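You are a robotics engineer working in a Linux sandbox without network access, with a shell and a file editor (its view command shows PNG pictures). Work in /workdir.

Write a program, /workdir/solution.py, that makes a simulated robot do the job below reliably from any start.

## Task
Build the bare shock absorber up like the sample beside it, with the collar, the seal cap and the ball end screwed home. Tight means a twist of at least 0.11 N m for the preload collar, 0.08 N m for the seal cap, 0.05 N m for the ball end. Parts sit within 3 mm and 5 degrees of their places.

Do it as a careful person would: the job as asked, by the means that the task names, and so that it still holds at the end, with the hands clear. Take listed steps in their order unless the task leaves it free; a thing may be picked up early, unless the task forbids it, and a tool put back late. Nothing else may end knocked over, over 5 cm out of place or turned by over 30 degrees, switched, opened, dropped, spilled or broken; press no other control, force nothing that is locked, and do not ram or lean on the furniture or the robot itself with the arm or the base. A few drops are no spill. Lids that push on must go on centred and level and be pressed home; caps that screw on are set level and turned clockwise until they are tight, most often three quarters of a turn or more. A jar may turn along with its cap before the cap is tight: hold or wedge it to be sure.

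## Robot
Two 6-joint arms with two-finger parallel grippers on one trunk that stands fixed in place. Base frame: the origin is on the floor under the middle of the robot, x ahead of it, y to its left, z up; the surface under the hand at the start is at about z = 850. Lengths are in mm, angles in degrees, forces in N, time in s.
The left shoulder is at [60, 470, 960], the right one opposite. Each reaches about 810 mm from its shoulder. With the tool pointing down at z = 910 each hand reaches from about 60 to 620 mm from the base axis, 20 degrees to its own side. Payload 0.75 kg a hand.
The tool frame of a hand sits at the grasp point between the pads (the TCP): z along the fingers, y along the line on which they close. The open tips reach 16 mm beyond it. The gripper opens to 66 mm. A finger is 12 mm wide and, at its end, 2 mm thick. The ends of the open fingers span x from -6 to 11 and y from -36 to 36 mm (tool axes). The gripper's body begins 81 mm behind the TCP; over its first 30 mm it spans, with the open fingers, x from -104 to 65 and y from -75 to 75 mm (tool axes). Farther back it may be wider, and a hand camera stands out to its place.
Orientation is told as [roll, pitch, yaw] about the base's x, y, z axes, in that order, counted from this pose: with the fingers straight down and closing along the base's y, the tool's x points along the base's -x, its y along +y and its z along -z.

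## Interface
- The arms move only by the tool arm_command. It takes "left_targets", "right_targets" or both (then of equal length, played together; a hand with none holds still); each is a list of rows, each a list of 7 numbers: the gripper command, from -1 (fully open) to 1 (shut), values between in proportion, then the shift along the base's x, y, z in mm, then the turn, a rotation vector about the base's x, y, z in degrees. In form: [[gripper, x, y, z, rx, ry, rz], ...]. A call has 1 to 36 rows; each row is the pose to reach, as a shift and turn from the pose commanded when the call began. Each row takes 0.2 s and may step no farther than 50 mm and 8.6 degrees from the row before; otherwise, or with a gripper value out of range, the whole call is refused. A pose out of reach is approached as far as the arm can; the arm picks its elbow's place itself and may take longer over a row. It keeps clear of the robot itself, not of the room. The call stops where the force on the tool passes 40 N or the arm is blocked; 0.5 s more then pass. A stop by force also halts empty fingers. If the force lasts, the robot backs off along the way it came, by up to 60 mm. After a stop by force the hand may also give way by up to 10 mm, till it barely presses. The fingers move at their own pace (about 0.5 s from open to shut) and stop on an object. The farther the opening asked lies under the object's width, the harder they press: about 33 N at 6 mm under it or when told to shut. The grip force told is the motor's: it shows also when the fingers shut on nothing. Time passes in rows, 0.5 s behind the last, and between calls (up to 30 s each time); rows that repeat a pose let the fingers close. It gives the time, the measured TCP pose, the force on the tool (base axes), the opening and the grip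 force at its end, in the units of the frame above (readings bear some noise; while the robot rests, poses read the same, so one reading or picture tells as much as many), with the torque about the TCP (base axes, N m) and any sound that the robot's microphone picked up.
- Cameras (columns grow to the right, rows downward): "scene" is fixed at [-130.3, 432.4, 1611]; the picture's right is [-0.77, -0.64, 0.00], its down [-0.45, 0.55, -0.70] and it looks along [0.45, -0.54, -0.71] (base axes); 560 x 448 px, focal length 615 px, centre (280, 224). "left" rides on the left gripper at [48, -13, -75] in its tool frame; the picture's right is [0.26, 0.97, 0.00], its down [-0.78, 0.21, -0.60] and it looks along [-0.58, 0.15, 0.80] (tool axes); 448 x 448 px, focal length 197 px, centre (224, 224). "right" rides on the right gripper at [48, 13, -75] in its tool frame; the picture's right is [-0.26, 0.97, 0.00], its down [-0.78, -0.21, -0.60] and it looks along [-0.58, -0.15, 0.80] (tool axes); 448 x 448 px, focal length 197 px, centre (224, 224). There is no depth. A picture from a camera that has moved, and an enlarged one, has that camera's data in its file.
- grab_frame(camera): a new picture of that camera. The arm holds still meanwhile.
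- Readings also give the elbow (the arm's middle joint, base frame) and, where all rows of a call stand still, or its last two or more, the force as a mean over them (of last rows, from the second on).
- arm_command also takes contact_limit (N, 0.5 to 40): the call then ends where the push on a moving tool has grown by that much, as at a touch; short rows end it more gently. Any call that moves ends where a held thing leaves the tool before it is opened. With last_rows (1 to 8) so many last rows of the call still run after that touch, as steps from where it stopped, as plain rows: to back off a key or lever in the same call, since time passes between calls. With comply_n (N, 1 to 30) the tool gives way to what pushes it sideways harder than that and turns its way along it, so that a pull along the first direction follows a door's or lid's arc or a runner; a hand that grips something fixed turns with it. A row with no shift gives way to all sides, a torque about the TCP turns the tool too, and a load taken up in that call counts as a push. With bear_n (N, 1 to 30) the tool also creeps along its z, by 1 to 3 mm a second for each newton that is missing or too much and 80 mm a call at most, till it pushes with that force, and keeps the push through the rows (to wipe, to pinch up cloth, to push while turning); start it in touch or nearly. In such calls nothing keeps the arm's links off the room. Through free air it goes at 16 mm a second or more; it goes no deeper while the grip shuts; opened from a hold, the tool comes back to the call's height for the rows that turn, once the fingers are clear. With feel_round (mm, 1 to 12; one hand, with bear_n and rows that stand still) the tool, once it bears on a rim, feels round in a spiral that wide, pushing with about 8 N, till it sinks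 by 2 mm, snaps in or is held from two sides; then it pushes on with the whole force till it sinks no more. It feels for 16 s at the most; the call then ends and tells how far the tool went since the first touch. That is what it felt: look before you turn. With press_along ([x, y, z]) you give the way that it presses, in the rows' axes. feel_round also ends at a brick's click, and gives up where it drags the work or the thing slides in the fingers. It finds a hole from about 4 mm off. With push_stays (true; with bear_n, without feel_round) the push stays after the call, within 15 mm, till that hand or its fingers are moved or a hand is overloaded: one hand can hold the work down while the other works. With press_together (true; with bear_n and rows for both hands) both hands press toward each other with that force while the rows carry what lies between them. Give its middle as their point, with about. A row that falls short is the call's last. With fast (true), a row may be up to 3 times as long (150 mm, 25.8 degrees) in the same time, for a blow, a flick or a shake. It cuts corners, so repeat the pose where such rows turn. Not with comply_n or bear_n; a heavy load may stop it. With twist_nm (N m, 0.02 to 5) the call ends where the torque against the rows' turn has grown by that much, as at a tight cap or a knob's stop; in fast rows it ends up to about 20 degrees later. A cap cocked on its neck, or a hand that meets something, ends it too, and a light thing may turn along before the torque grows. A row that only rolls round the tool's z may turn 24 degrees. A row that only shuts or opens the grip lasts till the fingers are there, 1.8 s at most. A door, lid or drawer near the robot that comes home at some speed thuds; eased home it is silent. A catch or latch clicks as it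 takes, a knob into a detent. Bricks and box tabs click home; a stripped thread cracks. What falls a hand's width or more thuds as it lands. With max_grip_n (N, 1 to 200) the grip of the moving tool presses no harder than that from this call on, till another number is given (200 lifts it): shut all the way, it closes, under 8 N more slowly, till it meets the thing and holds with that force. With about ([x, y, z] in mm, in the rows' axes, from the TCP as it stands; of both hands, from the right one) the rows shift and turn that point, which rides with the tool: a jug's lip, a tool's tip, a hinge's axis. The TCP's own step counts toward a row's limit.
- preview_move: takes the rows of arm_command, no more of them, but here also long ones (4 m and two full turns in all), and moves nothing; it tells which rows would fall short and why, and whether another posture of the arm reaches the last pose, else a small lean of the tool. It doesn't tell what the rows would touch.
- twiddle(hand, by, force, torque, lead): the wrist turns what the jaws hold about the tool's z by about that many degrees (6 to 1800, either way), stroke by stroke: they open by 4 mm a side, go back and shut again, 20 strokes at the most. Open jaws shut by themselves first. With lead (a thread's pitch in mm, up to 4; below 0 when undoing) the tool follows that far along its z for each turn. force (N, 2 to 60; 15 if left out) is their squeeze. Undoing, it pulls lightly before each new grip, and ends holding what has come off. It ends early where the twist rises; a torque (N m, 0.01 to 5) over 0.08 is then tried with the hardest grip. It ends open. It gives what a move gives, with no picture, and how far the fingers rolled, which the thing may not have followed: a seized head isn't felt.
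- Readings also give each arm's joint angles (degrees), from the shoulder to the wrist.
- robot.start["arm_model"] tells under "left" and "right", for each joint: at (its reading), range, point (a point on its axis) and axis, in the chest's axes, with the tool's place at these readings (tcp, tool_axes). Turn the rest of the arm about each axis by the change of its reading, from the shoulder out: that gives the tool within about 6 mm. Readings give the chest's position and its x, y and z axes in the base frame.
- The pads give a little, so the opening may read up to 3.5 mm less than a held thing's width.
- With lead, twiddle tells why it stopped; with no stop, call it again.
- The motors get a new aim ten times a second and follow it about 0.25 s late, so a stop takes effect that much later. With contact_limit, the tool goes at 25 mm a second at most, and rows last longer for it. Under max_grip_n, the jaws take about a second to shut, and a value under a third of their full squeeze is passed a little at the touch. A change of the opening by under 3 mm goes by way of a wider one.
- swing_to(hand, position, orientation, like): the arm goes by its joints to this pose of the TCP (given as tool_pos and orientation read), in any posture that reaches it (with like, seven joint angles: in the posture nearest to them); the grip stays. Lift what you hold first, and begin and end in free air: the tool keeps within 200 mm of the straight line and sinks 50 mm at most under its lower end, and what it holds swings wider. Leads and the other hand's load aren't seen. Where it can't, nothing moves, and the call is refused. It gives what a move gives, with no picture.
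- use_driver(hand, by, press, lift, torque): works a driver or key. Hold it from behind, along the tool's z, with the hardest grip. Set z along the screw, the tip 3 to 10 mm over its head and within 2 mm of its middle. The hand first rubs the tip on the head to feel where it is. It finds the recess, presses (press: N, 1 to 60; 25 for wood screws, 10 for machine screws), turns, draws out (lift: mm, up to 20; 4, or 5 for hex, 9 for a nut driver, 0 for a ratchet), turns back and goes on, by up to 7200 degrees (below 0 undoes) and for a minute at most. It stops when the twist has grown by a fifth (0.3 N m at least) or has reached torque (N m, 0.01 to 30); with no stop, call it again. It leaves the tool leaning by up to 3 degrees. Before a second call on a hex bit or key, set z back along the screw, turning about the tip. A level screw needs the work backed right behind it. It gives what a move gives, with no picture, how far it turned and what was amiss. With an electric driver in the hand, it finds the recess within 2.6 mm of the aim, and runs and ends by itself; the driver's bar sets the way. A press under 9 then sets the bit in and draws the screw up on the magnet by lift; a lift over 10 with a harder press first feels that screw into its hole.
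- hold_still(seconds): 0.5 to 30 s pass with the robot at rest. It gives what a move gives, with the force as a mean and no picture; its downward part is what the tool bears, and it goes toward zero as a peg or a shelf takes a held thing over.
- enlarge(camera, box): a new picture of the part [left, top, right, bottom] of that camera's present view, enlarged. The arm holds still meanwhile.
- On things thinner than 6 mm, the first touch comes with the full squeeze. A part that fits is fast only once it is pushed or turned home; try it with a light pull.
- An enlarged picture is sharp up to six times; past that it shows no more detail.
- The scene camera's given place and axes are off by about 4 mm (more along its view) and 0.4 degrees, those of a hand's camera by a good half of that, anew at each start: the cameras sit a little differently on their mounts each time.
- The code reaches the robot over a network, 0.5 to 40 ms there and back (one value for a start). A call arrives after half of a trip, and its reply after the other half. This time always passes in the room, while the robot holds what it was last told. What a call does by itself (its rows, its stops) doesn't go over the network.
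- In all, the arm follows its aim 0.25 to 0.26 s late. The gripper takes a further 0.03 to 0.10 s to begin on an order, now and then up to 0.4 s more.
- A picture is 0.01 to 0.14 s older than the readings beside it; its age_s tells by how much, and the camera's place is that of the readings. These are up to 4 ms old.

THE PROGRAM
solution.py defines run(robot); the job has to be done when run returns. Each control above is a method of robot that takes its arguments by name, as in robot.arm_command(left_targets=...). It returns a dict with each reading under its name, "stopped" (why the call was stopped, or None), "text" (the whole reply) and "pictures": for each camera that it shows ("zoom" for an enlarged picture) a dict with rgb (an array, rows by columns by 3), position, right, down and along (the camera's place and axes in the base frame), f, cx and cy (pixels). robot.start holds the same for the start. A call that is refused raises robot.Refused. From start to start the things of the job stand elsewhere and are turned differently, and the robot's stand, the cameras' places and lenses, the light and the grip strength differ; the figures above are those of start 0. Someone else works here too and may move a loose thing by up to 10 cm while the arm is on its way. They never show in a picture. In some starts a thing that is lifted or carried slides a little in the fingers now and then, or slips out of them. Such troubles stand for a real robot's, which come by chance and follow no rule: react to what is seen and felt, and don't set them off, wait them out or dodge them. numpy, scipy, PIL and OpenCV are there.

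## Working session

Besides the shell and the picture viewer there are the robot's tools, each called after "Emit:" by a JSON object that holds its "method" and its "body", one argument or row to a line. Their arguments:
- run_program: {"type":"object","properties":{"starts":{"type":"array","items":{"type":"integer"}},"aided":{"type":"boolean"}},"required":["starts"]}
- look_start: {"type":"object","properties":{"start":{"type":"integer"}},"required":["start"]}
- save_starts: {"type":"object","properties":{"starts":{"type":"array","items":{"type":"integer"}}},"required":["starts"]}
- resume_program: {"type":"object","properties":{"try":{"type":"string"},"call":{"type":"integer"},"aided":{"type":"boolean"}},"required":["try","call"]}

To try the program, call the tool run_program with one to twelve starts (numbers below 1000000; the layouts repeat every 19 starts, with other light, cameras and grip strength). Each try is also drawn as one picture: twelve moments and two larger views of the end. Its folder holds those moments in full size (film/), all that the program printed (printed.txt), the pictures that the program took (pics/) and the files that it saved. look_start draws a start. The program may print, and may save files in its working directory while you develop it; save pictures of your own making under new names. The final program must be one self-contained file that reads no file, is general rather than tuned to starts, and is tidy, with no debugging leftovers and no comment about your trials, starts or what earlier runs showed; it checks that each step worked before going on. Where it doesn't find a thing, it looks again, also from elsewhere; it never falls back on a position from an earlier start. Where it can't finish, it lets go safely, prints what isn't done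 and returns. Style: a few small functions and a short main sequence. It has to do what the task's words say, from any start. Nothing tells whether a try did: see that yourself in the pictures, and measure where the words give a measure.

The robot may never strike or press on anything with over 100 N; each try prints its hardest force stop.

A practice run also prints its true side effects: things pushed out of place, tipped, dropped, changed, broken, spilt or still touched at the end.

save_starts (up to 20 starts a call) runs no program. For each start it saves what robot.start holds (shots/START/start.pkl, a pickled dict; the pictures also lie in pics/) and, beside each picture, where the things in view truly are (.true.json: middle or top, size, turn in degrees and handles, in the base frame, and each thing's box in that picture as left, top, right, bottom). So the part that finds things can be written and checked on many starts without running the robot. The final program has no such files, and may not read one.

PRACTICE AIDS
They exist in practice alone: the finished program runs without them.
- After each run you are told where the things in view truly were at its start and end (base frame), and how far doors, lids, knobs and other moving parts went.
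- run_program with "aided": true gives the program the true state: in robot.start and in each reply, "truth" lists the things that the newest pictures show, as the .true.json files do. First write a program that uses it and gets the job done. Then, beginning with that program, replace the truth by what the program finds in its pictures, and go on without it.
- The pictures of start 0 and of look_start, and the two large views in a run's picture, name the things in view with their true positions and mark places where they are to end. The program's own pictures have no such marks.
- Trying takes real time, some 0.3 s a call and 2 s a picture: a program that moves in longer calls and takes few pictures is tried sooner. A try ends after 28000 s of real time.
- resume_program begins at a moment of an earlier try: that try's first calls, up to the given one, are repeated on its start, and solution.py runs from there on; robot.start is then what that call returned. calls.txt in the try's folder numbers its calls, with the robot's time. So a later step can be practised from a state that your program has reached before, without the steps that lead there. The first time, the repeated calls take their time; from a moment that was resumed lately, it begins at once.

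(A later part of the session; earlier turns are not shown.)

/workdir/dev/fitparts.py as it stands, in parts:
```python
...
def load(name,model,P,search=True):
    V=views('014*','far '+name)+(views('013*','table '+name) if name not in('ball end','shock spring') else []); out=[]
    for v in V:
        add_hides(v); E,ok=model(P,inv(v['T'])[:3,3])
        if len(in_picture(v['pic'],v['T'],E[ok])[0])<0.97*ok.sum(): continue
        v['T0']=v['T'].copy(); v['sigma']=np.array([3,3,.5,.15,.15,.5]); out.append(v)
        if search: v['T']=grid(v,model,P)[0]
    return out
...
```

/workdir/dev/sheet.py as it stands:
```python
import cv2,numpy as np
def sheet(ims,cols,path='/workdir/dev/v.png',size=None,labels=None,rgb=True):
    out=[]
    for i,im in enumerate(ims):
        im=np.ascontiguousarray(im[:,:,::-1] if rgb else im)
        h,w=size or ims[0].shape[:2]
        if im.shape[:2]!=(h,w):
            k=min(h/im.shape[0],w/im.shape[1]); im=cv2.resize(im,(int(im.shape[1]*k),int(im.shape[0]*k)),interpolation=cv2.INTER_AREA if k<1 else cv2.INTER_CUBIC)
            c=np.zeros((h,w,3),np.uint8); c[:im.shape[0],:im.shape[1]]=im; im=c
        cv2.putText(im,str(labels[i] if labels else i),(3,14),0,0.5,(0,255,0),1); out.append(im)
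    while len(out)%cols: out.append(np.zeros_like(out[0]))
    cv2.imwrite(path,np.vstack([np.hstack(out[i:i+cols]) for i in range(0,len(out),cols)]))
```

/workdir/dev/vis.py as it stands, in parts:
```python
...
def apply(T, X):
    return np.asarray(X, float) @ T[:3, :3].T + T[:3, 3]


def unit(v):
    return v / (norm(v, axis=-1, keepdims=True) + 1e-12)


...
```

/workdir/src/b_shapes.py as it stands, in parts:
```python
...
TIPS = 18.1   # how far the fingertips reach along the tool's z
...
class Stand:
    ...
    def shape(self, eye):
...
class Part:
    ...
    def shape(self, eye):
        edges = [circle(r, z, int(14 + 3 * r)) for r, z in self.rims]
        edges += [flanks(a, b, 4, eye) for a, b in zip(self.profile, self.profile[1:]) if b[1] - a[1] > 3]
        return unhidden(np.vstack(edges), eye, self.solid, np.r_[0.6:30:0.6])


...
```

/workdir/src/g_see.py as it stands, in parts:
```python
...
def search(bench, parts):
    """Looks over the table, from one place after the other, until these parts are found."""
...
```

View /workdir/dev/v.png

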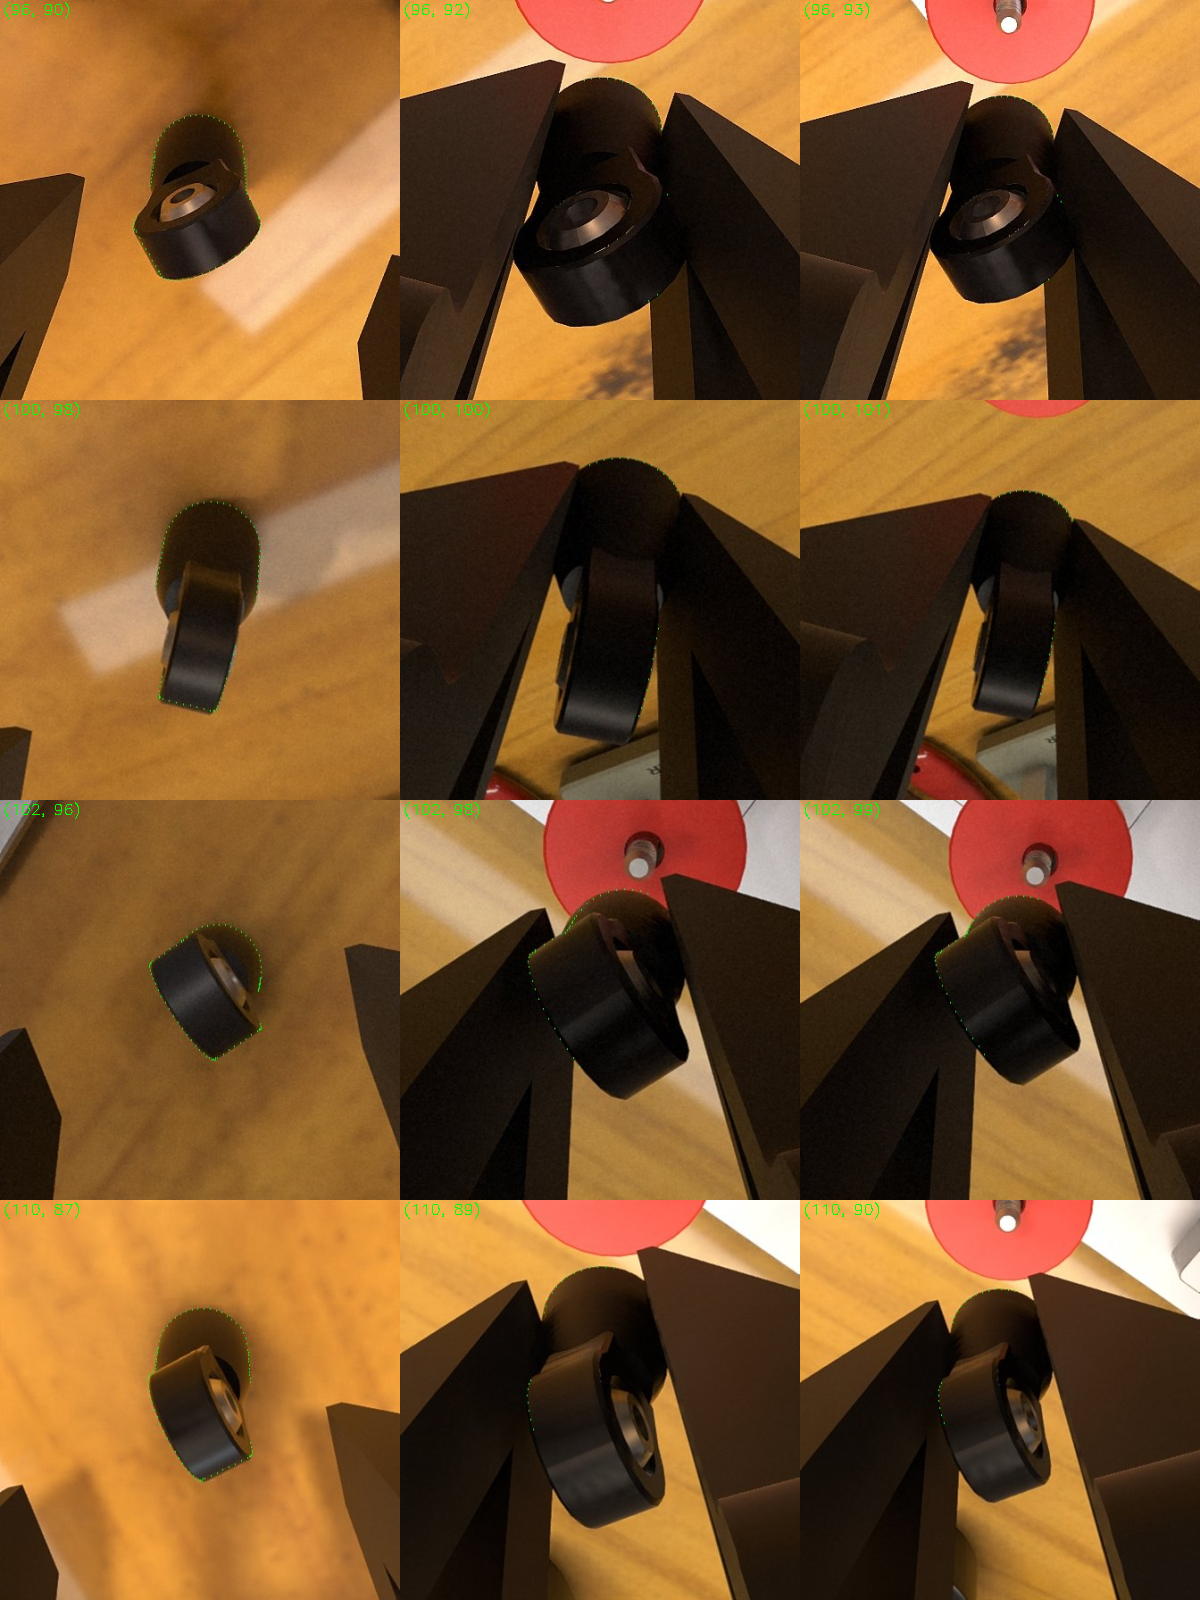

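```bash
cd /workdir && for s in 96 100 102 110; do echo == $s; grep -E "GRASP|held (pre|spa|sea|bum|sho|spr)|settled|touch to|TROUBLE|GAP|PUT ON|SCREW" runs/016_start$s/log.txt | awk '/PUT ON/{on=1;n=0} /SCREW|GAP/{on=0} /GRASP|GAP|TROUBLE/{print; next} on&&/held/{n++; if(n<=2) print; next} on&&/settled/{print; t=0; next} on&&/touch/{t++; if(t==1) print}' | grep -v "ball end does not" | sed -e 's/doubt.*//' -e 's/ tips.*F / F /' -e 's/  */ /g' | cut -c1-130 | head -64; done | head -130
```

```text
== 96
 40.5 GRASP preload collar left yaw -160 lean 16 direct True
 77.2 [20] held preload collar share 0.67 off [ 0.73 0.08 0.94 0.04 -0.42 -0. ] 
 77.2 [21] held preload collar share 0.75 off [ 0.4 -0.1 2.11 -0.12 -0.53 -0. ] 
 91.4 settled [ 0.81 -1.6 0.88]
 93.7 touch to 66.6 l F [ 0. -0. 3.] w 27.4 g 25.1 part [ 0.25 0.25 64.37]
 101.1 GAP preload collar 2.7 true [325.0, 130.0, 892.0] yaw -109.0 tilt 0 age 0
 221.3 GAP preload collar -0.2 true [325.0, 130.0, 889.0] yaw -109.0 tilt 0 age 0
 221.3 GRASP spacer ring left yaw -60 lean -0 direct True
 244.4 [36] held spacer ring share 0.95 off [ 1.04 0.17 0.32 0. -0.34 -0. ] 
 244.4 [37] held spacer ring share 0.96 off [ 1.04 0.16 0.35 0.01 -0.45 0. ] 
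 257.7 settled [ 0.02 0.25 -0.05]
 260.3 touch to 66.6 l F [-1. 0. 1.] w 26.3 g 24.7 part [-0.37 -0.74 65.05]
 267.5 GAP spacer ring 0.2 true [325.0, 129.0, 897.0] yaw -45.0 tilt 0 age 0
 267.5 GRASP seal cap left yaw 10 lean -8 direct True
 292.8 [46] held seal cap share 0.59 off [ 0.69 0.04 0.24 0.01 -0.06 0. ] 
 292.8 [47] held seal cap share 0.64 off [-0.22 -0.03 1.26 1.53 0.31 0. ] 
 300.3 settled [ 0.26 -0.27 -0.15]
 302.8 touch to 120.9 l F [-0. -2. 4.] w 18.1 g 24.7 part [ -0.29 0.49 122.93]
 311.7 GAP seal cap 2.9 true [325.0, 130.0, 939.0] yaw -151.0 tilt 0 age 0
 484.4 GAP seal cap 0.5 true [325.0, 130.0, 936.0] yaw -166.0 tilt 0 age 0
 484.4 GRASP bump stop left yaw -70 lean -0 direct True
 499.7 TROUBLE in take : the bump stop does not show under the hand
 499.7 GRASP bump stop left yaw -70 lean -0 direct True
 504.8 GRASP bump stop left yaw -70 lean -0 direct True
 529.4 [64] held bump stop share 0.38 off [ 1.21 0.8 0.19 -0.01 0.09 0. ] 
 529.4 [65] held bump stop share 0.41 off [ 0.28 0.39 1.87 -0.46 0.57 -0. ] 
 534.0 settled [ 0.24 -0.41 0.42]
 536.3 touch to 120.9 l F [1. 0. 3.] w 12.6 g 25.2 part [ 0.56 -0.14 120.81]
 544.0 GAP bump stop 1.3 true [325.0, 130.0, 947.0] yaw 125.0 tilt 0 age 0
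 544.0 GRASP shock spring left yaw -80 lean -0 direct True
 567.2 [74] held shock spring share 0.42 off [-0.63 -0.03 -0.54 -0.08 0.23 0.3 ] 
 567.2 [75] held shock spring share 0.64 off [-0.33 -0.01 -2.12 -0.58 0.69 1.32] 
 575.3 settled [-0.27 -0.11 0.1 ]
 577.6 touch to 78.0 l F [0. 0. 2.] w 23.7 g 25.3 part [ 0.28 -0.92 76.39]
 584.9 GAP shock spring 0.9 true [325.0, 129.0, 934.0] yaw -110.0 tilt 0 age 0
 584.9 GRASP spring cup left yaw -90 lean -0 direct True
 617.1 [83] held spring cup share 0.84 off [ 0.35 0.02 -0.47 -0.03 -0.05 0. ] 
 617.1 [84] held spring cup share 0.93 off [ 0.77 0.07 -0.97 -0.31 -0.87 0. ] 
 623.4 settled [ 0.2 -0.27 -0.16]
 625.9 touch to 120.9 l F [-0. -1. 2.] w 26.6 g 24.9 part [ -0.49 -0.03 117.36]
 631.8 GAP spring cup -0.1 true [325.0, 130.0, 968.0] yaw 124.0 tilt 0 age 0
 631.8 GRASP ball end left yaw -60 lean -0 direct True
== 100
 76.8 GRASP preload collar left yaw -30 lean -32 direct True
 105.6 [24] held preload collar share 0.63 off [ 0.36 -0.22 0.5 0.07 -0.06 0. ] 
 105.6 [25] held preload collar share 0.78 off [-1.31 -0.47 1.66 0.57 0.12 0. ] 
 113.8 settled [-0.22 -0.44 -0.4 ]
 116.3 touch to 66.6 l F [ 2. -3. 2.] w 27.6 g 31.1 part [-1.41 -0.13 62.24]
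 124.1 GAP preload collar 2.7 true [425.0, 30.0, 892.0] yaw 157.0 tilt 0 age 0
 333.9 GAP preload collar -0.0 true [425.0, 30.0, 889.0] yaw 157.0 tilt 0 age 0
 333.9 GRASP spacer ring left yaw -90 lean -8 direct True
 359.6 [39] held spacer ring share 0.99 off [ 0.04 -0.13 0.07 -0. -0.19 0. ] 
 359.6 [40] held spacer ring share 0.96 off [ 0.07 -0.13 0.03 0.03 -0.3 0. ] 
 372.3 settled [-0.18 0.12 0.26]
 374.7 touch to 66.6 l F [ 8. -11. 1.] w 26.0 g 31.1 part [-0.7 0.01 58.82]
 383.1 GAP spacer ring 0.4 true [425.0, 30.0, 897.0] yaw -20.0 tilt 0 age 0
 383.1 GRASP seal cap left yaw -50 lean -16 direct True
 407.4 [48] held seal cap share 0.64 off [ 0.35 -0.13 0.13 0.03 0.03 -0. ] 
 407.4 [49] held seal cap share 0.61 off [ 0.26 -0.13 0.23 0.25 0.06 0. ] 
 411.7 settled [ 0.35 -0.02 0.37]
 414.1 touch to 120.9 l F [ 9. -12. 3.] w 18.0 g 30.7 part [ -0.04 -0.06 118.84]
 423.4 GAP seal cap 3.2 true [425.0, 30.0, 939.0] yaw -178.0 tilt 0 age 0
 687.5 GAP seal cap 0.6 true [425.0, 30.0, 936.0] yaw -178.0 tilt 0 age 0
 687.5 GRASP bump stop left yaw 40 lean -16 direct True
 716.2 [62] held bump stop share 0.49 off [ 0.03 -0.02 0.08 0.01 0.11 0. ] 
 716.2 [63] held bump stop share 0.51 off [-0.7 -0.12 1.02 0.22 0.65 -0. ] 
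 729.0 settled [-1.45 0.66 0.54]
 731.4 touch to 120.9 l F [ 7. -8. 6.] w 12.7 g 31.2 part [ 2.93 -0.42 133.94]
 731.4 TROUBLE in put_on : the bump stop does not go on
 733.9 [67] held bump stop share 0.51 off [-0.05 -0.13 0.01 0.01 0.04 -0. ] 
 733.9 [68] held bump stop share 0.51 off [-0.76 -0.24 0.96 0.26 0.48 -0. ] 
 744.8 settled [-0.33 -0.02 -0.17]
 747.4 touch to 120.9 l F [ 5. -6. 0.] w 12.7 g 31.6 part [ 0.37 -0.4 121.86]
 756.9 GAP bump stop 0.1 true [425.0, 30.0, 947.0] yaw -32.0 tilt 0 age 0
 756.9 GRASP shock spring right yaw 40 lean -24 direct True
 791.3 [76] held shock spring share 0.57 off [ 0.08 0.11 0.76 -0.12 0.24 -1.67] 
 791.3 [77] held shock spring share 0.65 off [-0.26 0.11 1.27 -0.29 0.16 0.03] 
 806.1 settled [-0.74 -0.62 -0.04]
 808.7 touch to 78.0 r F [ 6. 8. 10.] w 23.6 g 30.9 part [ 3.62 1.16 89.35]
 808.7 TROUBLE in put_on : the shock spring does not go on
 811.6 [81] held shock spring share 0.60 off [-1.75 0.25 0.27 0.16 1.63 -0.68] 
 811.6 [82] held shock spring share 0.65 off [-1.78 0.31 0.26 0.35 1.85 0.47] 
 824.1 settled [-0.04 -0.38 0.26]
 826.4 touch to 78.0 r F [-4. -5. -2.] w 23.6 g 31.1 part [-0.35 -0.57 79.19]
 841.4 GAP shock spring 0.8 true [425.0, 30.0, 934.0] yaw -36.0 tilt 0 age 0
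 841.4 GRASP spring cup left yaw -20 lean -16 direct True
 871.0 [91] held spring cup share 0.90 off [-0.28 -0.07 -0.48 0.01 0.2 -0. ] 
 871.0 [92] held spring cup share 0.77 off [-0.24 -0.07 -0.56 -0.07 0.73 -0. ] 
 884.0 settled [ 1.51 -1.71 2.82]
 886.2 touch to 120.9 l F [0. 0. 2.] w 26.4 g 30.6 part [ -0.68 0.3 124.11]
 893.6 GAP spring cup -0.1 true [425.0, 30.0, 968.0] yaw 47.0 tilt 0 age 0
 893.6 GRASP ball end left yaw -40 lean -16 direct True
== 102
 49.6 GRASP preload collar right yaw 160 lean -8 direct True
 87.8 [25] held preload collar share 0.51 off [ 0.41 -0.39 0.6 0. -0.34 -0. ] 
 87.8 [26] held preload collar share 0.79 off [-1.36 0.06 2.91 0.33 1. -0. ] 
 94.2 settled [-0.13 -0.13 0.49]
 96.6 touch to 66.6 r F [1. 1. 2.] w 27.4 g 32.6 part [-0.17 -0.25 66.34]
 104.5 GAP preload collar 2.6 true [375.0, -120.0, 892.0] yaw 73.0 tilt 0 age 0
 256.4 GAP preload collar -0.2 true [375.0, -120.0, 889.0] yaw 73.0 tilt 0 age 0
 256.4 GRASP spacer ring right yaw 30 lean -24 direct True
 282.4 [38] held spacer ring share 0.86 off [ 0.79 -0.31 0.69 0.01 -0.13 0. ] 
 282.4 [39] held spacer ring share 0.84 off [ 0.69 -0.28 0.77 0.13 -0.02 0. ] 
 292.0 settled [-0.33 0. 0.01]
 294.5 touch to 66.6 r F [1. 1. 4.] w 26.3 g 32.9 part [ 0.54 -0.57 65.53]
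 302.8 GAP spacer ring -0.6 true [375.0, -120.0, 897.0] yaw -63.0 tilt 0 age 0
 302.8 GRASP seal cap right yaw -160 lean -0 direct True
 341.4 [48] held seal cap share 0.65 off [ 0.13 -0.46 0.09 -0.01 0.26 -0. ] 
 341.4 [49] held seal cap share 0.65 off [-0.39 -0.27 1.35 -0.1 0.11 0. ] 
 348.5 settled [-0.4 0.04 -0.2 ]
 351.1 touch to 120.9 r F [3. 4. 2.] w 17.6 g 33.2 part [ 0.73 -0.03 119.43]
 359.8 GAP seal cap 3.3 true [375.0, -120.0, 939.0] yaw -102.0 tilt 0 age 0
 506.9 GAP seal cap 0.4 true [375.0, -120.0, 936.0] yaw -103.0 tilt 0 age 0
 506.9 GRASP bump stop right yaw -180 lean 8 direct True
 536.9 [63] held bump stop share 0.24 off [ 0.48 -0.74 0.09 0.02 0.05 -0. ] 
 536.9 [64] held bump stop share 0.53 off [ 0.02 -0.8 2.63 0.36 -0.77 -0. ] 
 544.7 settled [-0.45 0.08 0.78]
 547.0 touch to 120.9 r F [2. 3. 3.] w 12.2 g 33.3 part [ 0.98 -0.49 126.81]
 557.1 GAP bump stop 0.2 true [375.0, -120.0, 947.0] yaw 95.0 tilt 0 age 0
 557.1 GRASP shock spring right yaw 160 lean -0 direct True
 585.1 [73] held shock spring share 0.69 off [-0.93 -0.22 0.64 0.31 0.24 0.39] 
 585.1 [74] held shock spring share 0.70 off [-0.95 -0.11 0.74 0.45 0.18 0.96] 
 594.5 settled [-0.32 0.01 0.4 ]
 596.9 touch to 78.0 r F [2. 1. 2.] w 23.4 g 33.7 part [ 0.66 0.07 74.4 ]
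 605.5 GAP shock spring 0.4 true [375.0, -120.0, 934.0] yaw 165.0 tilt 0 age 0
 605.5 GRASP spring cup left yaw -50 lean -0 direct False
 657.0 GRASP spring cup right yaw 110 lean -0 direct True
 687.8 [89] held spring cup share 0.94 off [-0.78 -0.12 -0.15 -0.01 0.12 -0. ] 
 687.8 [90] held spring cup share 0.94 off [-0.77 -0.13 -0.2 -0.12 0.2 0. ] 
```

```bash
cd /workdir && cat > dev/screws.py <<'EOF'
import sys,glob,re
for f in sum((sorted(glob.glob(f'/workdir/runs/{p}/log.txt')) for p in sys.argv[1:]),[]):
    out=None; print('==',f.split('/')[-2])
    for l in open(f):
        if 'SCREW' in l: out=[l.split('SCREW')[1].split('call')[0].strip()]; t0=float(l.split()[0]); last=None; tw=[]
        elif out is None: continue
        elif 'STROKES' in l: out.append(l.split('STROKES')[1].strip())
        elif 'turned' in l:
            m=re.search(r'turned (\d+) tw (\S+) med (\S+) lag6 (\S+).* w (\S+) g (\S+) (\S+) \[',l)
            yaw=float(m[7]) if m and m[7]!='None' else 0
            d='' if last is None else '/%d'%((last-yaw+180)%360-180); last=yaw
            tw.append('%02d%s'%(round(float(m[2])*100),d))
        elif re.search(r'open 0 ',l): tw.append('|')
        elif 'GAP' in l or 'TROUBLE' in l:
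            v=[int(t.split('/')[0]) for t in tw if t!='|']
            print(*out,'%.0fs'%(float(l.split()[0])-t0),'n',len(v),'strokes',tw.count('|'),'first',v[:6],'range',sorted(v[:-6])[:2],sorted(v[:-6])[-3:],'\n     ',' '.join(tw[-16:]),'  ',l.strip()[7:60]); out=None
EOF
python3 dev/screws.py '016*'
```

```text
== 016_start100
preload collar left [   0.    -94.79 -204.79] 210s n 54 strokes 11 first [6, 8, 13, 12, 13, 13] range [4, 5] [14, 15, 16] 
      13/18 09/22 08/22 09/22 12/22 | 04/20 06/22 09/21 16/21 30/21 | 19/0 06/0 22/0 36/1    AP preload collar -0.0 true [425.0, 30.0, 889.0] yaw 
seal cap left [  6.     0.21 -99.79] 264s n 61 strokes 12 first [4, 10, 5, 2, 7, 5] range [0, 2] [14, 18, 19] 
      07/22 08/21 07/12 | 11/24 09/22 14/18 18/5 19/3 | 17/0 17/0 13/0 09/0 19/0 19/0    AP seal cap 0.6 true [425.0, 30.0, 936.0] yaw -178.0 
== 016_start102
preload collar right [  0.    48.27 -61.73] 152s n 52 strokes 11 first [13, 13, 14, 10, 11, 11] range [7, 7] [14, 14, 14] 
      13/22 | 10/21 10/22 13/22 12/22 07/22 | 11/22 10/22 15/22 25/20 32/9 | 20/0 37/0    AP preload collar -0.2 true [375.0, -120.0, 889.0] ya
seal cap right [   0.    203.27 -106.73] 147s n 56 strokes 6 first [7, 10, 9, 12, 15, 10] range [6, 6] [15, 15, 18] 
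      08/22 07/22 11/22 06/21 11/23 11/22 18/21 15/6 19/11 10/0 | 20/0 22/0 | 14/0 23/0    AP seal cap 0.4 true [375.0, -120.0, 936.0] yaw -103.
ball end right [   0.    203.27 -106.73] 166s n 72 strokes 7 first [6, 7, 6, 11, 8, 10] range [5, 5] [12, 14, 15] 
      08/22 08/21 09/21 09/22 10/21 12/11 07/22 09/22 07/21 15/22 17/21 07/21 | 18/10 | 18/1    AP ball end 0.4 true [375.0, -120.0, 988.0] yaw -26.0
== 016_start110
preload collar right [   0.     66.82 -118.18] 136s n 58 strokes 7 first [9, 11, 10, 11, 6, 17] range [4, 5] [17, 18, 20] 
      16/9 | 09/19 09/22 11/22 16/21 08/22 12/22 20/20 40/16 | 22/0 14/0 20/0 24/0 31/0    AP preload collar -0.1 true [325.0, -270.0, 889.0] ya
seal cap right [   0.    191.82 -118.18] 145s n 55 strokes 6 first [9, 8, 12, 8, 5, 9] range [4, 5] [13, 13, 15] 
      | 11/20 06/22 13/21 10/21 09/22 05/21 11/21 17/17 17/8 11/0 | 12/0 22/0 | 21/0    AP seal cap 0.6 true [325.0, -270.0, 936.0] yaw 41.0 
== 016_start96
preload collar left [   0.     63.38 -206.62] 120s n 52 strokes 5 first [12, 10, 11, 10, 8, 8] range [5, 5] [14, 15, 16] 
      11/6 | 12/22 09/23 09/22 09/22 08/22 06/22 11/22 09/22 06/22 09/22 18/22 32/20 | 26/2    AP preload collar -0.2 true [325.0, 130.0, 889.0] yaw
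seal cap left [   0.    103.38 -206.62] 173s n 64 strokes 9 first [10, 4, 7, 11, 7, 13] range [3, 4] [15, 16, 17] 
      | 11/0 15/0 | 16/0 08/0 | 15/0 05/0 | 12/0 20/0 30/0 | 21/0 24/0    AP seal cap 0.5 true [325.0, 130.0, 936.0] yaw -166.0
```

```bash
cd /workdir && python3 - <<'EOF'
import glob,re,numpy as np
np.set_printoptions(precision=3,suppress=True,linewidth=200)
for f in sorted(glob.glob('runs/016*/log.txt')):
    part=None; R={}
    for l in open(f):
        if 'SCREW' in l: part=l.split('SCREW')[1].split('call')[0].strip()
        m=re.search(r'turned (\d+) tw (\S+) med (\S+) lag6 (\S+)',l)
        if m: R.setdefault(part,[]).append([float(m[1]),float(m[2]),float(m[4])])
    for p,v in R.items():
        v=np.array(v); r=v[v[:,0]<950]; e=v[-9:]
        print(f[5:17],p,'tw %.3f+-%.3f lag %.2f+-%.2f corr %.2f'%(r[:,1].mean(),r[:,1].std(),r[:,2].mean(),r[:,2].std(),np.corrcoef(r[:,1],r[:,2])[0,1]),' end tw',(e[:,1]*100).astype(int),'lag',e[:,2])
EOF
grep -A200 "SCREW seal" runs/016_start96/log.txt | grep -B42 -m1 "INSPECT" | cut -c1-170 | sed -e 's/  */ /g'
```

```text
016_start100 preload collar tw 0.099+-0.027 lag 0.29+-0.16 corr 0.24  end tw [ 4  6  9 16 30 19  6 22 36] lag [0.  0.3 0.3 0.5 0.8 0.3 0.4 0.6 0.5]
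016_start100 seal cap tw 0.070+-0.026 lag 0.16+-0.10 corr -0.00  end tw [14 18 19 17 17 13  9 19 19] lag [0.5 0.4 0.2 0.4 0.3 0.3 0.4 0.6 0.4]
016_start102 preload collar tw 0.109+-0.021 lag 0.66+-0.15 corr 0.18  end tw [12  7 11 10 15 25 32 20 37] lag [0.5 0.6 0.6 0.7 0.8 1.2 1.2 0.8 1. ]
016_start102 seal cap tw 0.100+-0.020 lag 0.58+-0.18 corr 0.21  end tw [11 18 15 19 10 20 22 14 23] lag [0.3 0.6 0.7 0.7 0.2 0.5 0.8 0.8 0.5]
016_start102 ball end tw 0.091+-0.021 lag 0.51+-0.13 corr -0.03  end tw [12  7  9  7 15 17  7 18 18] lag [0.5 0.5 0.4 0.4 0.4 0.7 0.3 1.  0.7]
016_start110 preload collar tw 0.102+-0.031 lag 0.51+-0.27 corr 0.53  end tw [ 8 12 20 40 22 14 20 24 31] lag [0.8 0.9 1.  1.4 0.6 0.6 0.6 0.8 0.6]
016_start110 seal cap tw 0.087+-0.024 lag 0.45+-0.16 corr 0.39  end tw [ 9  5 11 17 17 11 12 22 21] lag [0.3 0.2 0.1 0.5 0.6 0.3 0.8 0.8 0.9]
016_start96/ preload collar tw 0.095+-0.025 lag 0.24+-0.16 corr 0.18  end tw [ 8  6 11  9  6  9 18 32 26] lag [0.2 0.2 0.  0.2 0.1 0.  0.3 0.6 0.6]
016_start96/ seal cap tw 0.090+-0.021 lag 0.16+-0.11 corr -0.32  end tw [16  8 15  5 12 20 30 21 24] lag [0.2 0.1 0.1 0.  0.2 0.  0.3 0.  0.3]
 387.4 turned 924 tw 0.09 med 0.09 lag6 0.1 l tips [ 0.16 -0.59 83.34] tilt 0.2 F [-1. 1. 3.] w 17.8 g 19.6 7.0 [325.0, 130.0, 936.0] 0
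 388.5 open 28 l tips [-0.52 0.56 81.26] tilt 0.4 F [ 0. -0. 2.] w 27.8 g 0.1
 401.3 settled [-0.05 -0.53 -0.38]
 402.6 open 0 l tips [-0.37 0.99 82.29] tilt 0.5 F [ 5. -5. 1.] w 18.1 g 19.6
 404.6 turned 946 tw 0.11 med 0.09 lag6 0.1 l tips [-0.06 1.37 81.9 ] tilt 0.6 F [ 1. -2. 3.] w 18.1 g 18.7 -11.0 [325.0, 130.0, 936.0] 0
 405.5 turned 968 tw 0.10 med 0.09 lag6 0.0 l tips [ 0.49 1.25 81.81] tilt 0.7 F [ 4. -5. 5.] w 17.8 g 18.9 -33.0 [325.0, 130.0, 936.0] 0
 406.4 turned 990 tw 0.09 med 0.09 lag6 0.2 l tips [ 0.79 1.03 81.6 ] tilt 0.8 F [ 2. -4. 3.] w 17.8 g 18.5 -54.0 [325.0, 130.0, 936.0] 0
 407.4 turned 1012 tw 0.09 med 0.09 lag6 0.0 l tips [ 1.12 0.47 81.5 ] tilt 1.0 F [ 3. -4. 2.] w 17.8 g 19.0 -76.0 [325.0, 130.0, 936.0] 0
 408.3 turned 1034 tw 0.10 med 0.09 lag6 0.0 l tips [ 1.2 -0.3 81.68] tilt 1.1 F [ 3. -4. 3.] w 17.8 g 18.4 -98.0 [325.0, 130.0, 936.0] 0
 409.2 turned 1056 tw 0.11 med 0.09 lag6 0.3 l tips [ 0.83 -0.82 81.55] tilt 1.2 F [ 5. -6. 3.] w 17.8 g 18.8 -119.0 [325.0, 130.0, 936.0] 0
 410.1 turned 1078 tw 0.14 med 0.09 lag6 0.0 l tips [ 0.46 -0.9 81.27] tilt 1.1 F [ 1. -2. 0.] w 17.8 g 19.1 -140.0 [325.0, 130.0, 936.0] 0
 411.2 turned 1100 tw 0.13 med 0.09 lag6 0.1 l tips [-0.14 -0.57 81.14] tilt 1.0 F [ 1. -5. 2.] w 18.1 g 19.3 -157.0 [325.0, 130.0, 936.0] 0
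 412.2 turned 1122 tw 0.13 med 0.09 lag6 0.1 l tips [-0.04 1.59 80.58] tilt 0.6 F [ 1. -2. 2.] w 17.8 g 18.7 -159.0 [325.0, 130.0, 936.0] 0
 413.6 turned 1144 tw 0.11 med 0.09 lag6 0.1 l tips [ 2.21 4.9 80.63] tilt 0.3 F [ 2. -1. 4.] w 16.6 g 21.7 -159.0 [325.0, 130.0, 936.0] 0
 414.5 turned 1166 tw 0.17 med 0.09 lag6 0.2 l tips [ 5.07 5.22 80.67] tilt 0.8 F [ 3. -2. 2.] w 15.2 g 17.9 -166.0 [325.0, 130.0, 936.0] 0
 415.6 open 28 l tips [-0.11 5.12 80.32] tilt 0.2 F [-0. 2. 2.] w 28.1 g 0.0
 425.0 settled [-0.57 0.47 -0.28]
 426.4 open 0 l tips [-0.09 -1.2 83.15] tilt 0.4 F [2. 1. 4.] w 17.8 g 20.1
 428.2 turned 1188 tw 0.11 med 0.09 lag6 0.0 l tips [-0.82 -3.42 82.52] tilt 0.8 F [ 3. -6. 5.] w 17.8 g 19.2 -166.0 [325.0, 130.0, 936.0] 0
 429.6 turned 1210 tw 0.15 med 0.09 lag6 0.3 l tips [-4.1 -6.1 82.66] tilt 1.1 F [ 0. -3. 2.] w 15.5 g 23.2 -166.0 [325.0, 130.0, 936.0] 0
 430.8 open 28 l tips [-5. -0.65 79.64] tilt 0.8 F [-0. 0. 1.] w 28.5 g 0.1
 441.1 settled [ 1. 0.53 -0.5 ]
 442.2 open 0 l tips [-0.49 -0.36 83.19] tilt 0.3 F [ 1. -3. 0.] w 17.8 g 19.9
 444.1 turned 1232 tw 0.16 med 0.10 lag6 0.2 l tips [-0.85 -3.41 83.15] tilt 1.1 F [ 2. -5. 3.] w 17.8 g 19.4 -166.0 [325.0, 130.0, 936.0] 0
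 445.5 turned 1254 tw 0.08 med 0.09 lag6 0.1 l tips [-3.65 -6.18 83.29] tilt 1.3 F [ 3. -9. 6.] w 15.5 g 19.5 -166.0 [325.0, 130.0, 936.0] 0
 447.0 open 28 l tips [-4.44 -5.4 83.4 ] tilt 1.1 F [-1. 3. -1.] w 28.9 g 0.0
 450.9 settled [0.39 0.25 0.46]
 452.2 open 0 l tips [-0.26 -0.56 82.21] tilt 0.4 F [-4. 2. 1.] w 17.8 g 19.6
 454.1 turned 1276 tw 0.15 med 0.10 lag6 0.1 l tips [-1.08 -3.66 82.25] tilt 0.9 F [ 1. -4. 5.] w 17.8 g 18.9 -166.0 [325.0, 130.0, 936.0] 0
 455.5 turned 1298 tw 0.05 med 0.09 lag6 0.0 l tips [-3.89 -6.02 81.9 ] tilt 1.1 F [ 0. -5. 4.] w 15.5 g 19.8 -166.0 [325.0, 130.0, 936.0] 0
 457.1 open 28 l tips [-4.68 -5.53 82.21] tilt 0.9 F [-2. 2. -1.] w 28.5 g 0.0
 460.0 settled [-0.02 -0.11 0.51]
 461.3 open 0 l tips [-0.52 0.11 81.98] tilt 0.3 F [ 5. -7. 0.] w 17.8 g 19.3
 463.2 turned 1320 tw 0.12 med 0.10 lag6 0.2 l tips [-0.04 0.92 80.95] tilt 0.5 F [-2. 0. 4.] w 18.1 g 20.1 -166.0 [325.0, 130.0, 936.0] 0
 464.1 turned 1342 tw 0.20 med 0.10 lag6 0.0 l tips [ 0.4 1. 80.46] tilt 0.4 F [-1. -0. 3.] w 18.1 g 20.8 -166.0 [325.0, 130.0, 936.0] 0
 465.0 turned 1364 tw 0.30 med 0.10 lag6 0.3 l tips [ 1.53 1.4 80.08] tilt 0.3 F [ 2. -3. 4.] w 18.1 g 20.6 -166.0 [325.0, 130.0, 936.0] 0
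 466.1 open 28 l tips [ 1.03 2.47 78.6 ] tilt 0.3 F [ 1. -0. 3.] w 28.1 g 0.0
 472.1 settled [-0.52 0.46 -0.57]
 473.2 open 0 l tips [-0.24 -0.88 83.34] tilt 0.5 F [-1. 1. -2.] w 17.8 g 19.9
 475.0 turned 1370 tw 0.21 med 0.10 lag6 0.0 l tips [-0.1 -1.08 82.83] tilt 0.7 F [ 1. -3. 6.] w 17.8 g 20.7 -166.0 [325.0, 130.0, 936.0] 0
 476.0 turned 1376 tw 0.24 med 0.10 lag6 0.3 l tips [-0.19 -1.86 82.61] tilt 0.9 F [ 2. -4. 8.] w 18.1 g 20.7 -166.0 [325.0, 130.0, 936.0] 0
 477.5 open 28 l tips [-0.59 -1.37 82.83] tilt 0.7 F [-2. 3. -0.] w 28.1 g 0.1
 477.5 INSPECT seal cap
```

```bash
cd /workdir && python3 - <<'EOF'
import sys,cv2,re; sys.path.insert(0,'dev')
from sheet import sheet
it=[(96,64),(102,63),(100,62),(96,62),(96,46),(102,48),(102,25),(96,74),(96,83)]
sheet([cv2.imread(f'runs/016_start{s}/t{n:03d}.jpg') for s,n in it],3,path='dev/v.png',size=(448,448),labels=[str(i) for i in it],rgb=False)
EOF
```

```text
(no output)
```

View /workdir/dev/v.png

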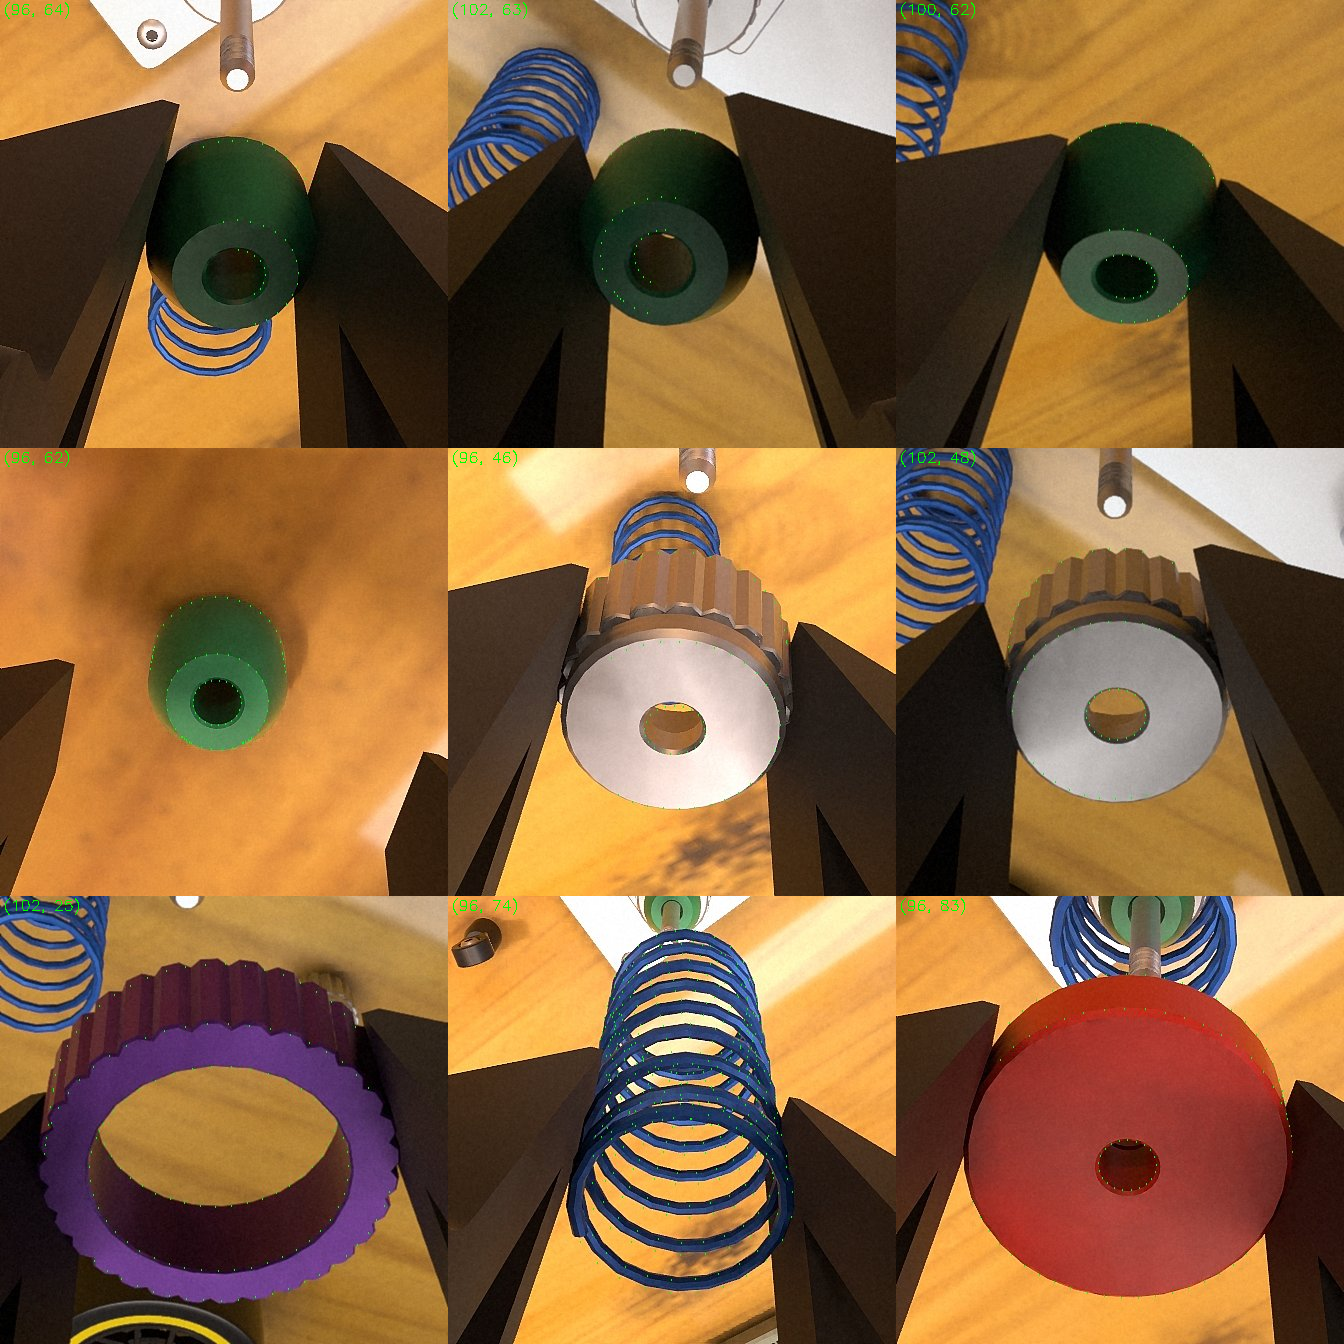

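```bash
cd /workdir && cat > dev/fingmask.py <<'EOF'
from data import *; from vis import *; from sheet import sheet
def in_fingers(X, width):
    x, out, back = X[..., 0], abs(X[..., 1]) - width / 2, TIPS + 0.3 - X[..., 2]
    return ((back > 0) & (out > 0.1 * back + 0.3*np.clip(x-8,0,None)*K - 0.2) & (out < 2.4 + 0.5 * back) & (x > -2 - 0.37 * back) & (x < np.minimum(8.4 + 0.22 * back, 26)))
K=float(sys.argv[1]); ims=[]
for s,n in [(96,64),(102,63),(100,100),(96,62),(96,46),(102,98),(102,25),(96,3),(110,4)]:
    v=pickle.load(open(f'/workdir/runs/016_start{s}/t{n:03d}.pkl','rb')); pic=v['pic']; h,w=pic['rgb'].shape[:2]
    u=np.mgrid[0:h:2,0:w:2].transpose(1,2,0)[...,::-1]+1.
    d=unit(np.dstack([(u-[pic['cx'],pic['cy']])/pic['f'],np.ones(u.shape[:2])]))
    m=in_fingers(apply(v['lens'],d[:,:,None]*np.arange(30,130,.5)[:,None]),v['width']).any(2)
    im=(255*(pic['rgb']/255)**.55).astype(np.uint8); m=cv2.resize(np.uint8(m),(w,h),interpolation=0)
    cv2.drawContours(im,cv2.findContours(m,cv2.RETR_LIST,cv2.CHAIN_APPROX_NONE)[0],-1,(0,255,0),1); ims.append(im)
sheet(ims,3,path='/workdir/dev/v.png',size=(448,448))
EOF
cat src/a_geometry.py src/b_shapes.py src/c_vision.py src/d_arm.py src/e_plan.py src/f_bench.py src/g_see.py src/h_job.py > dev/vis.py; cd dev && python3 fingmask.py 0
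```

```text
(no output)
```

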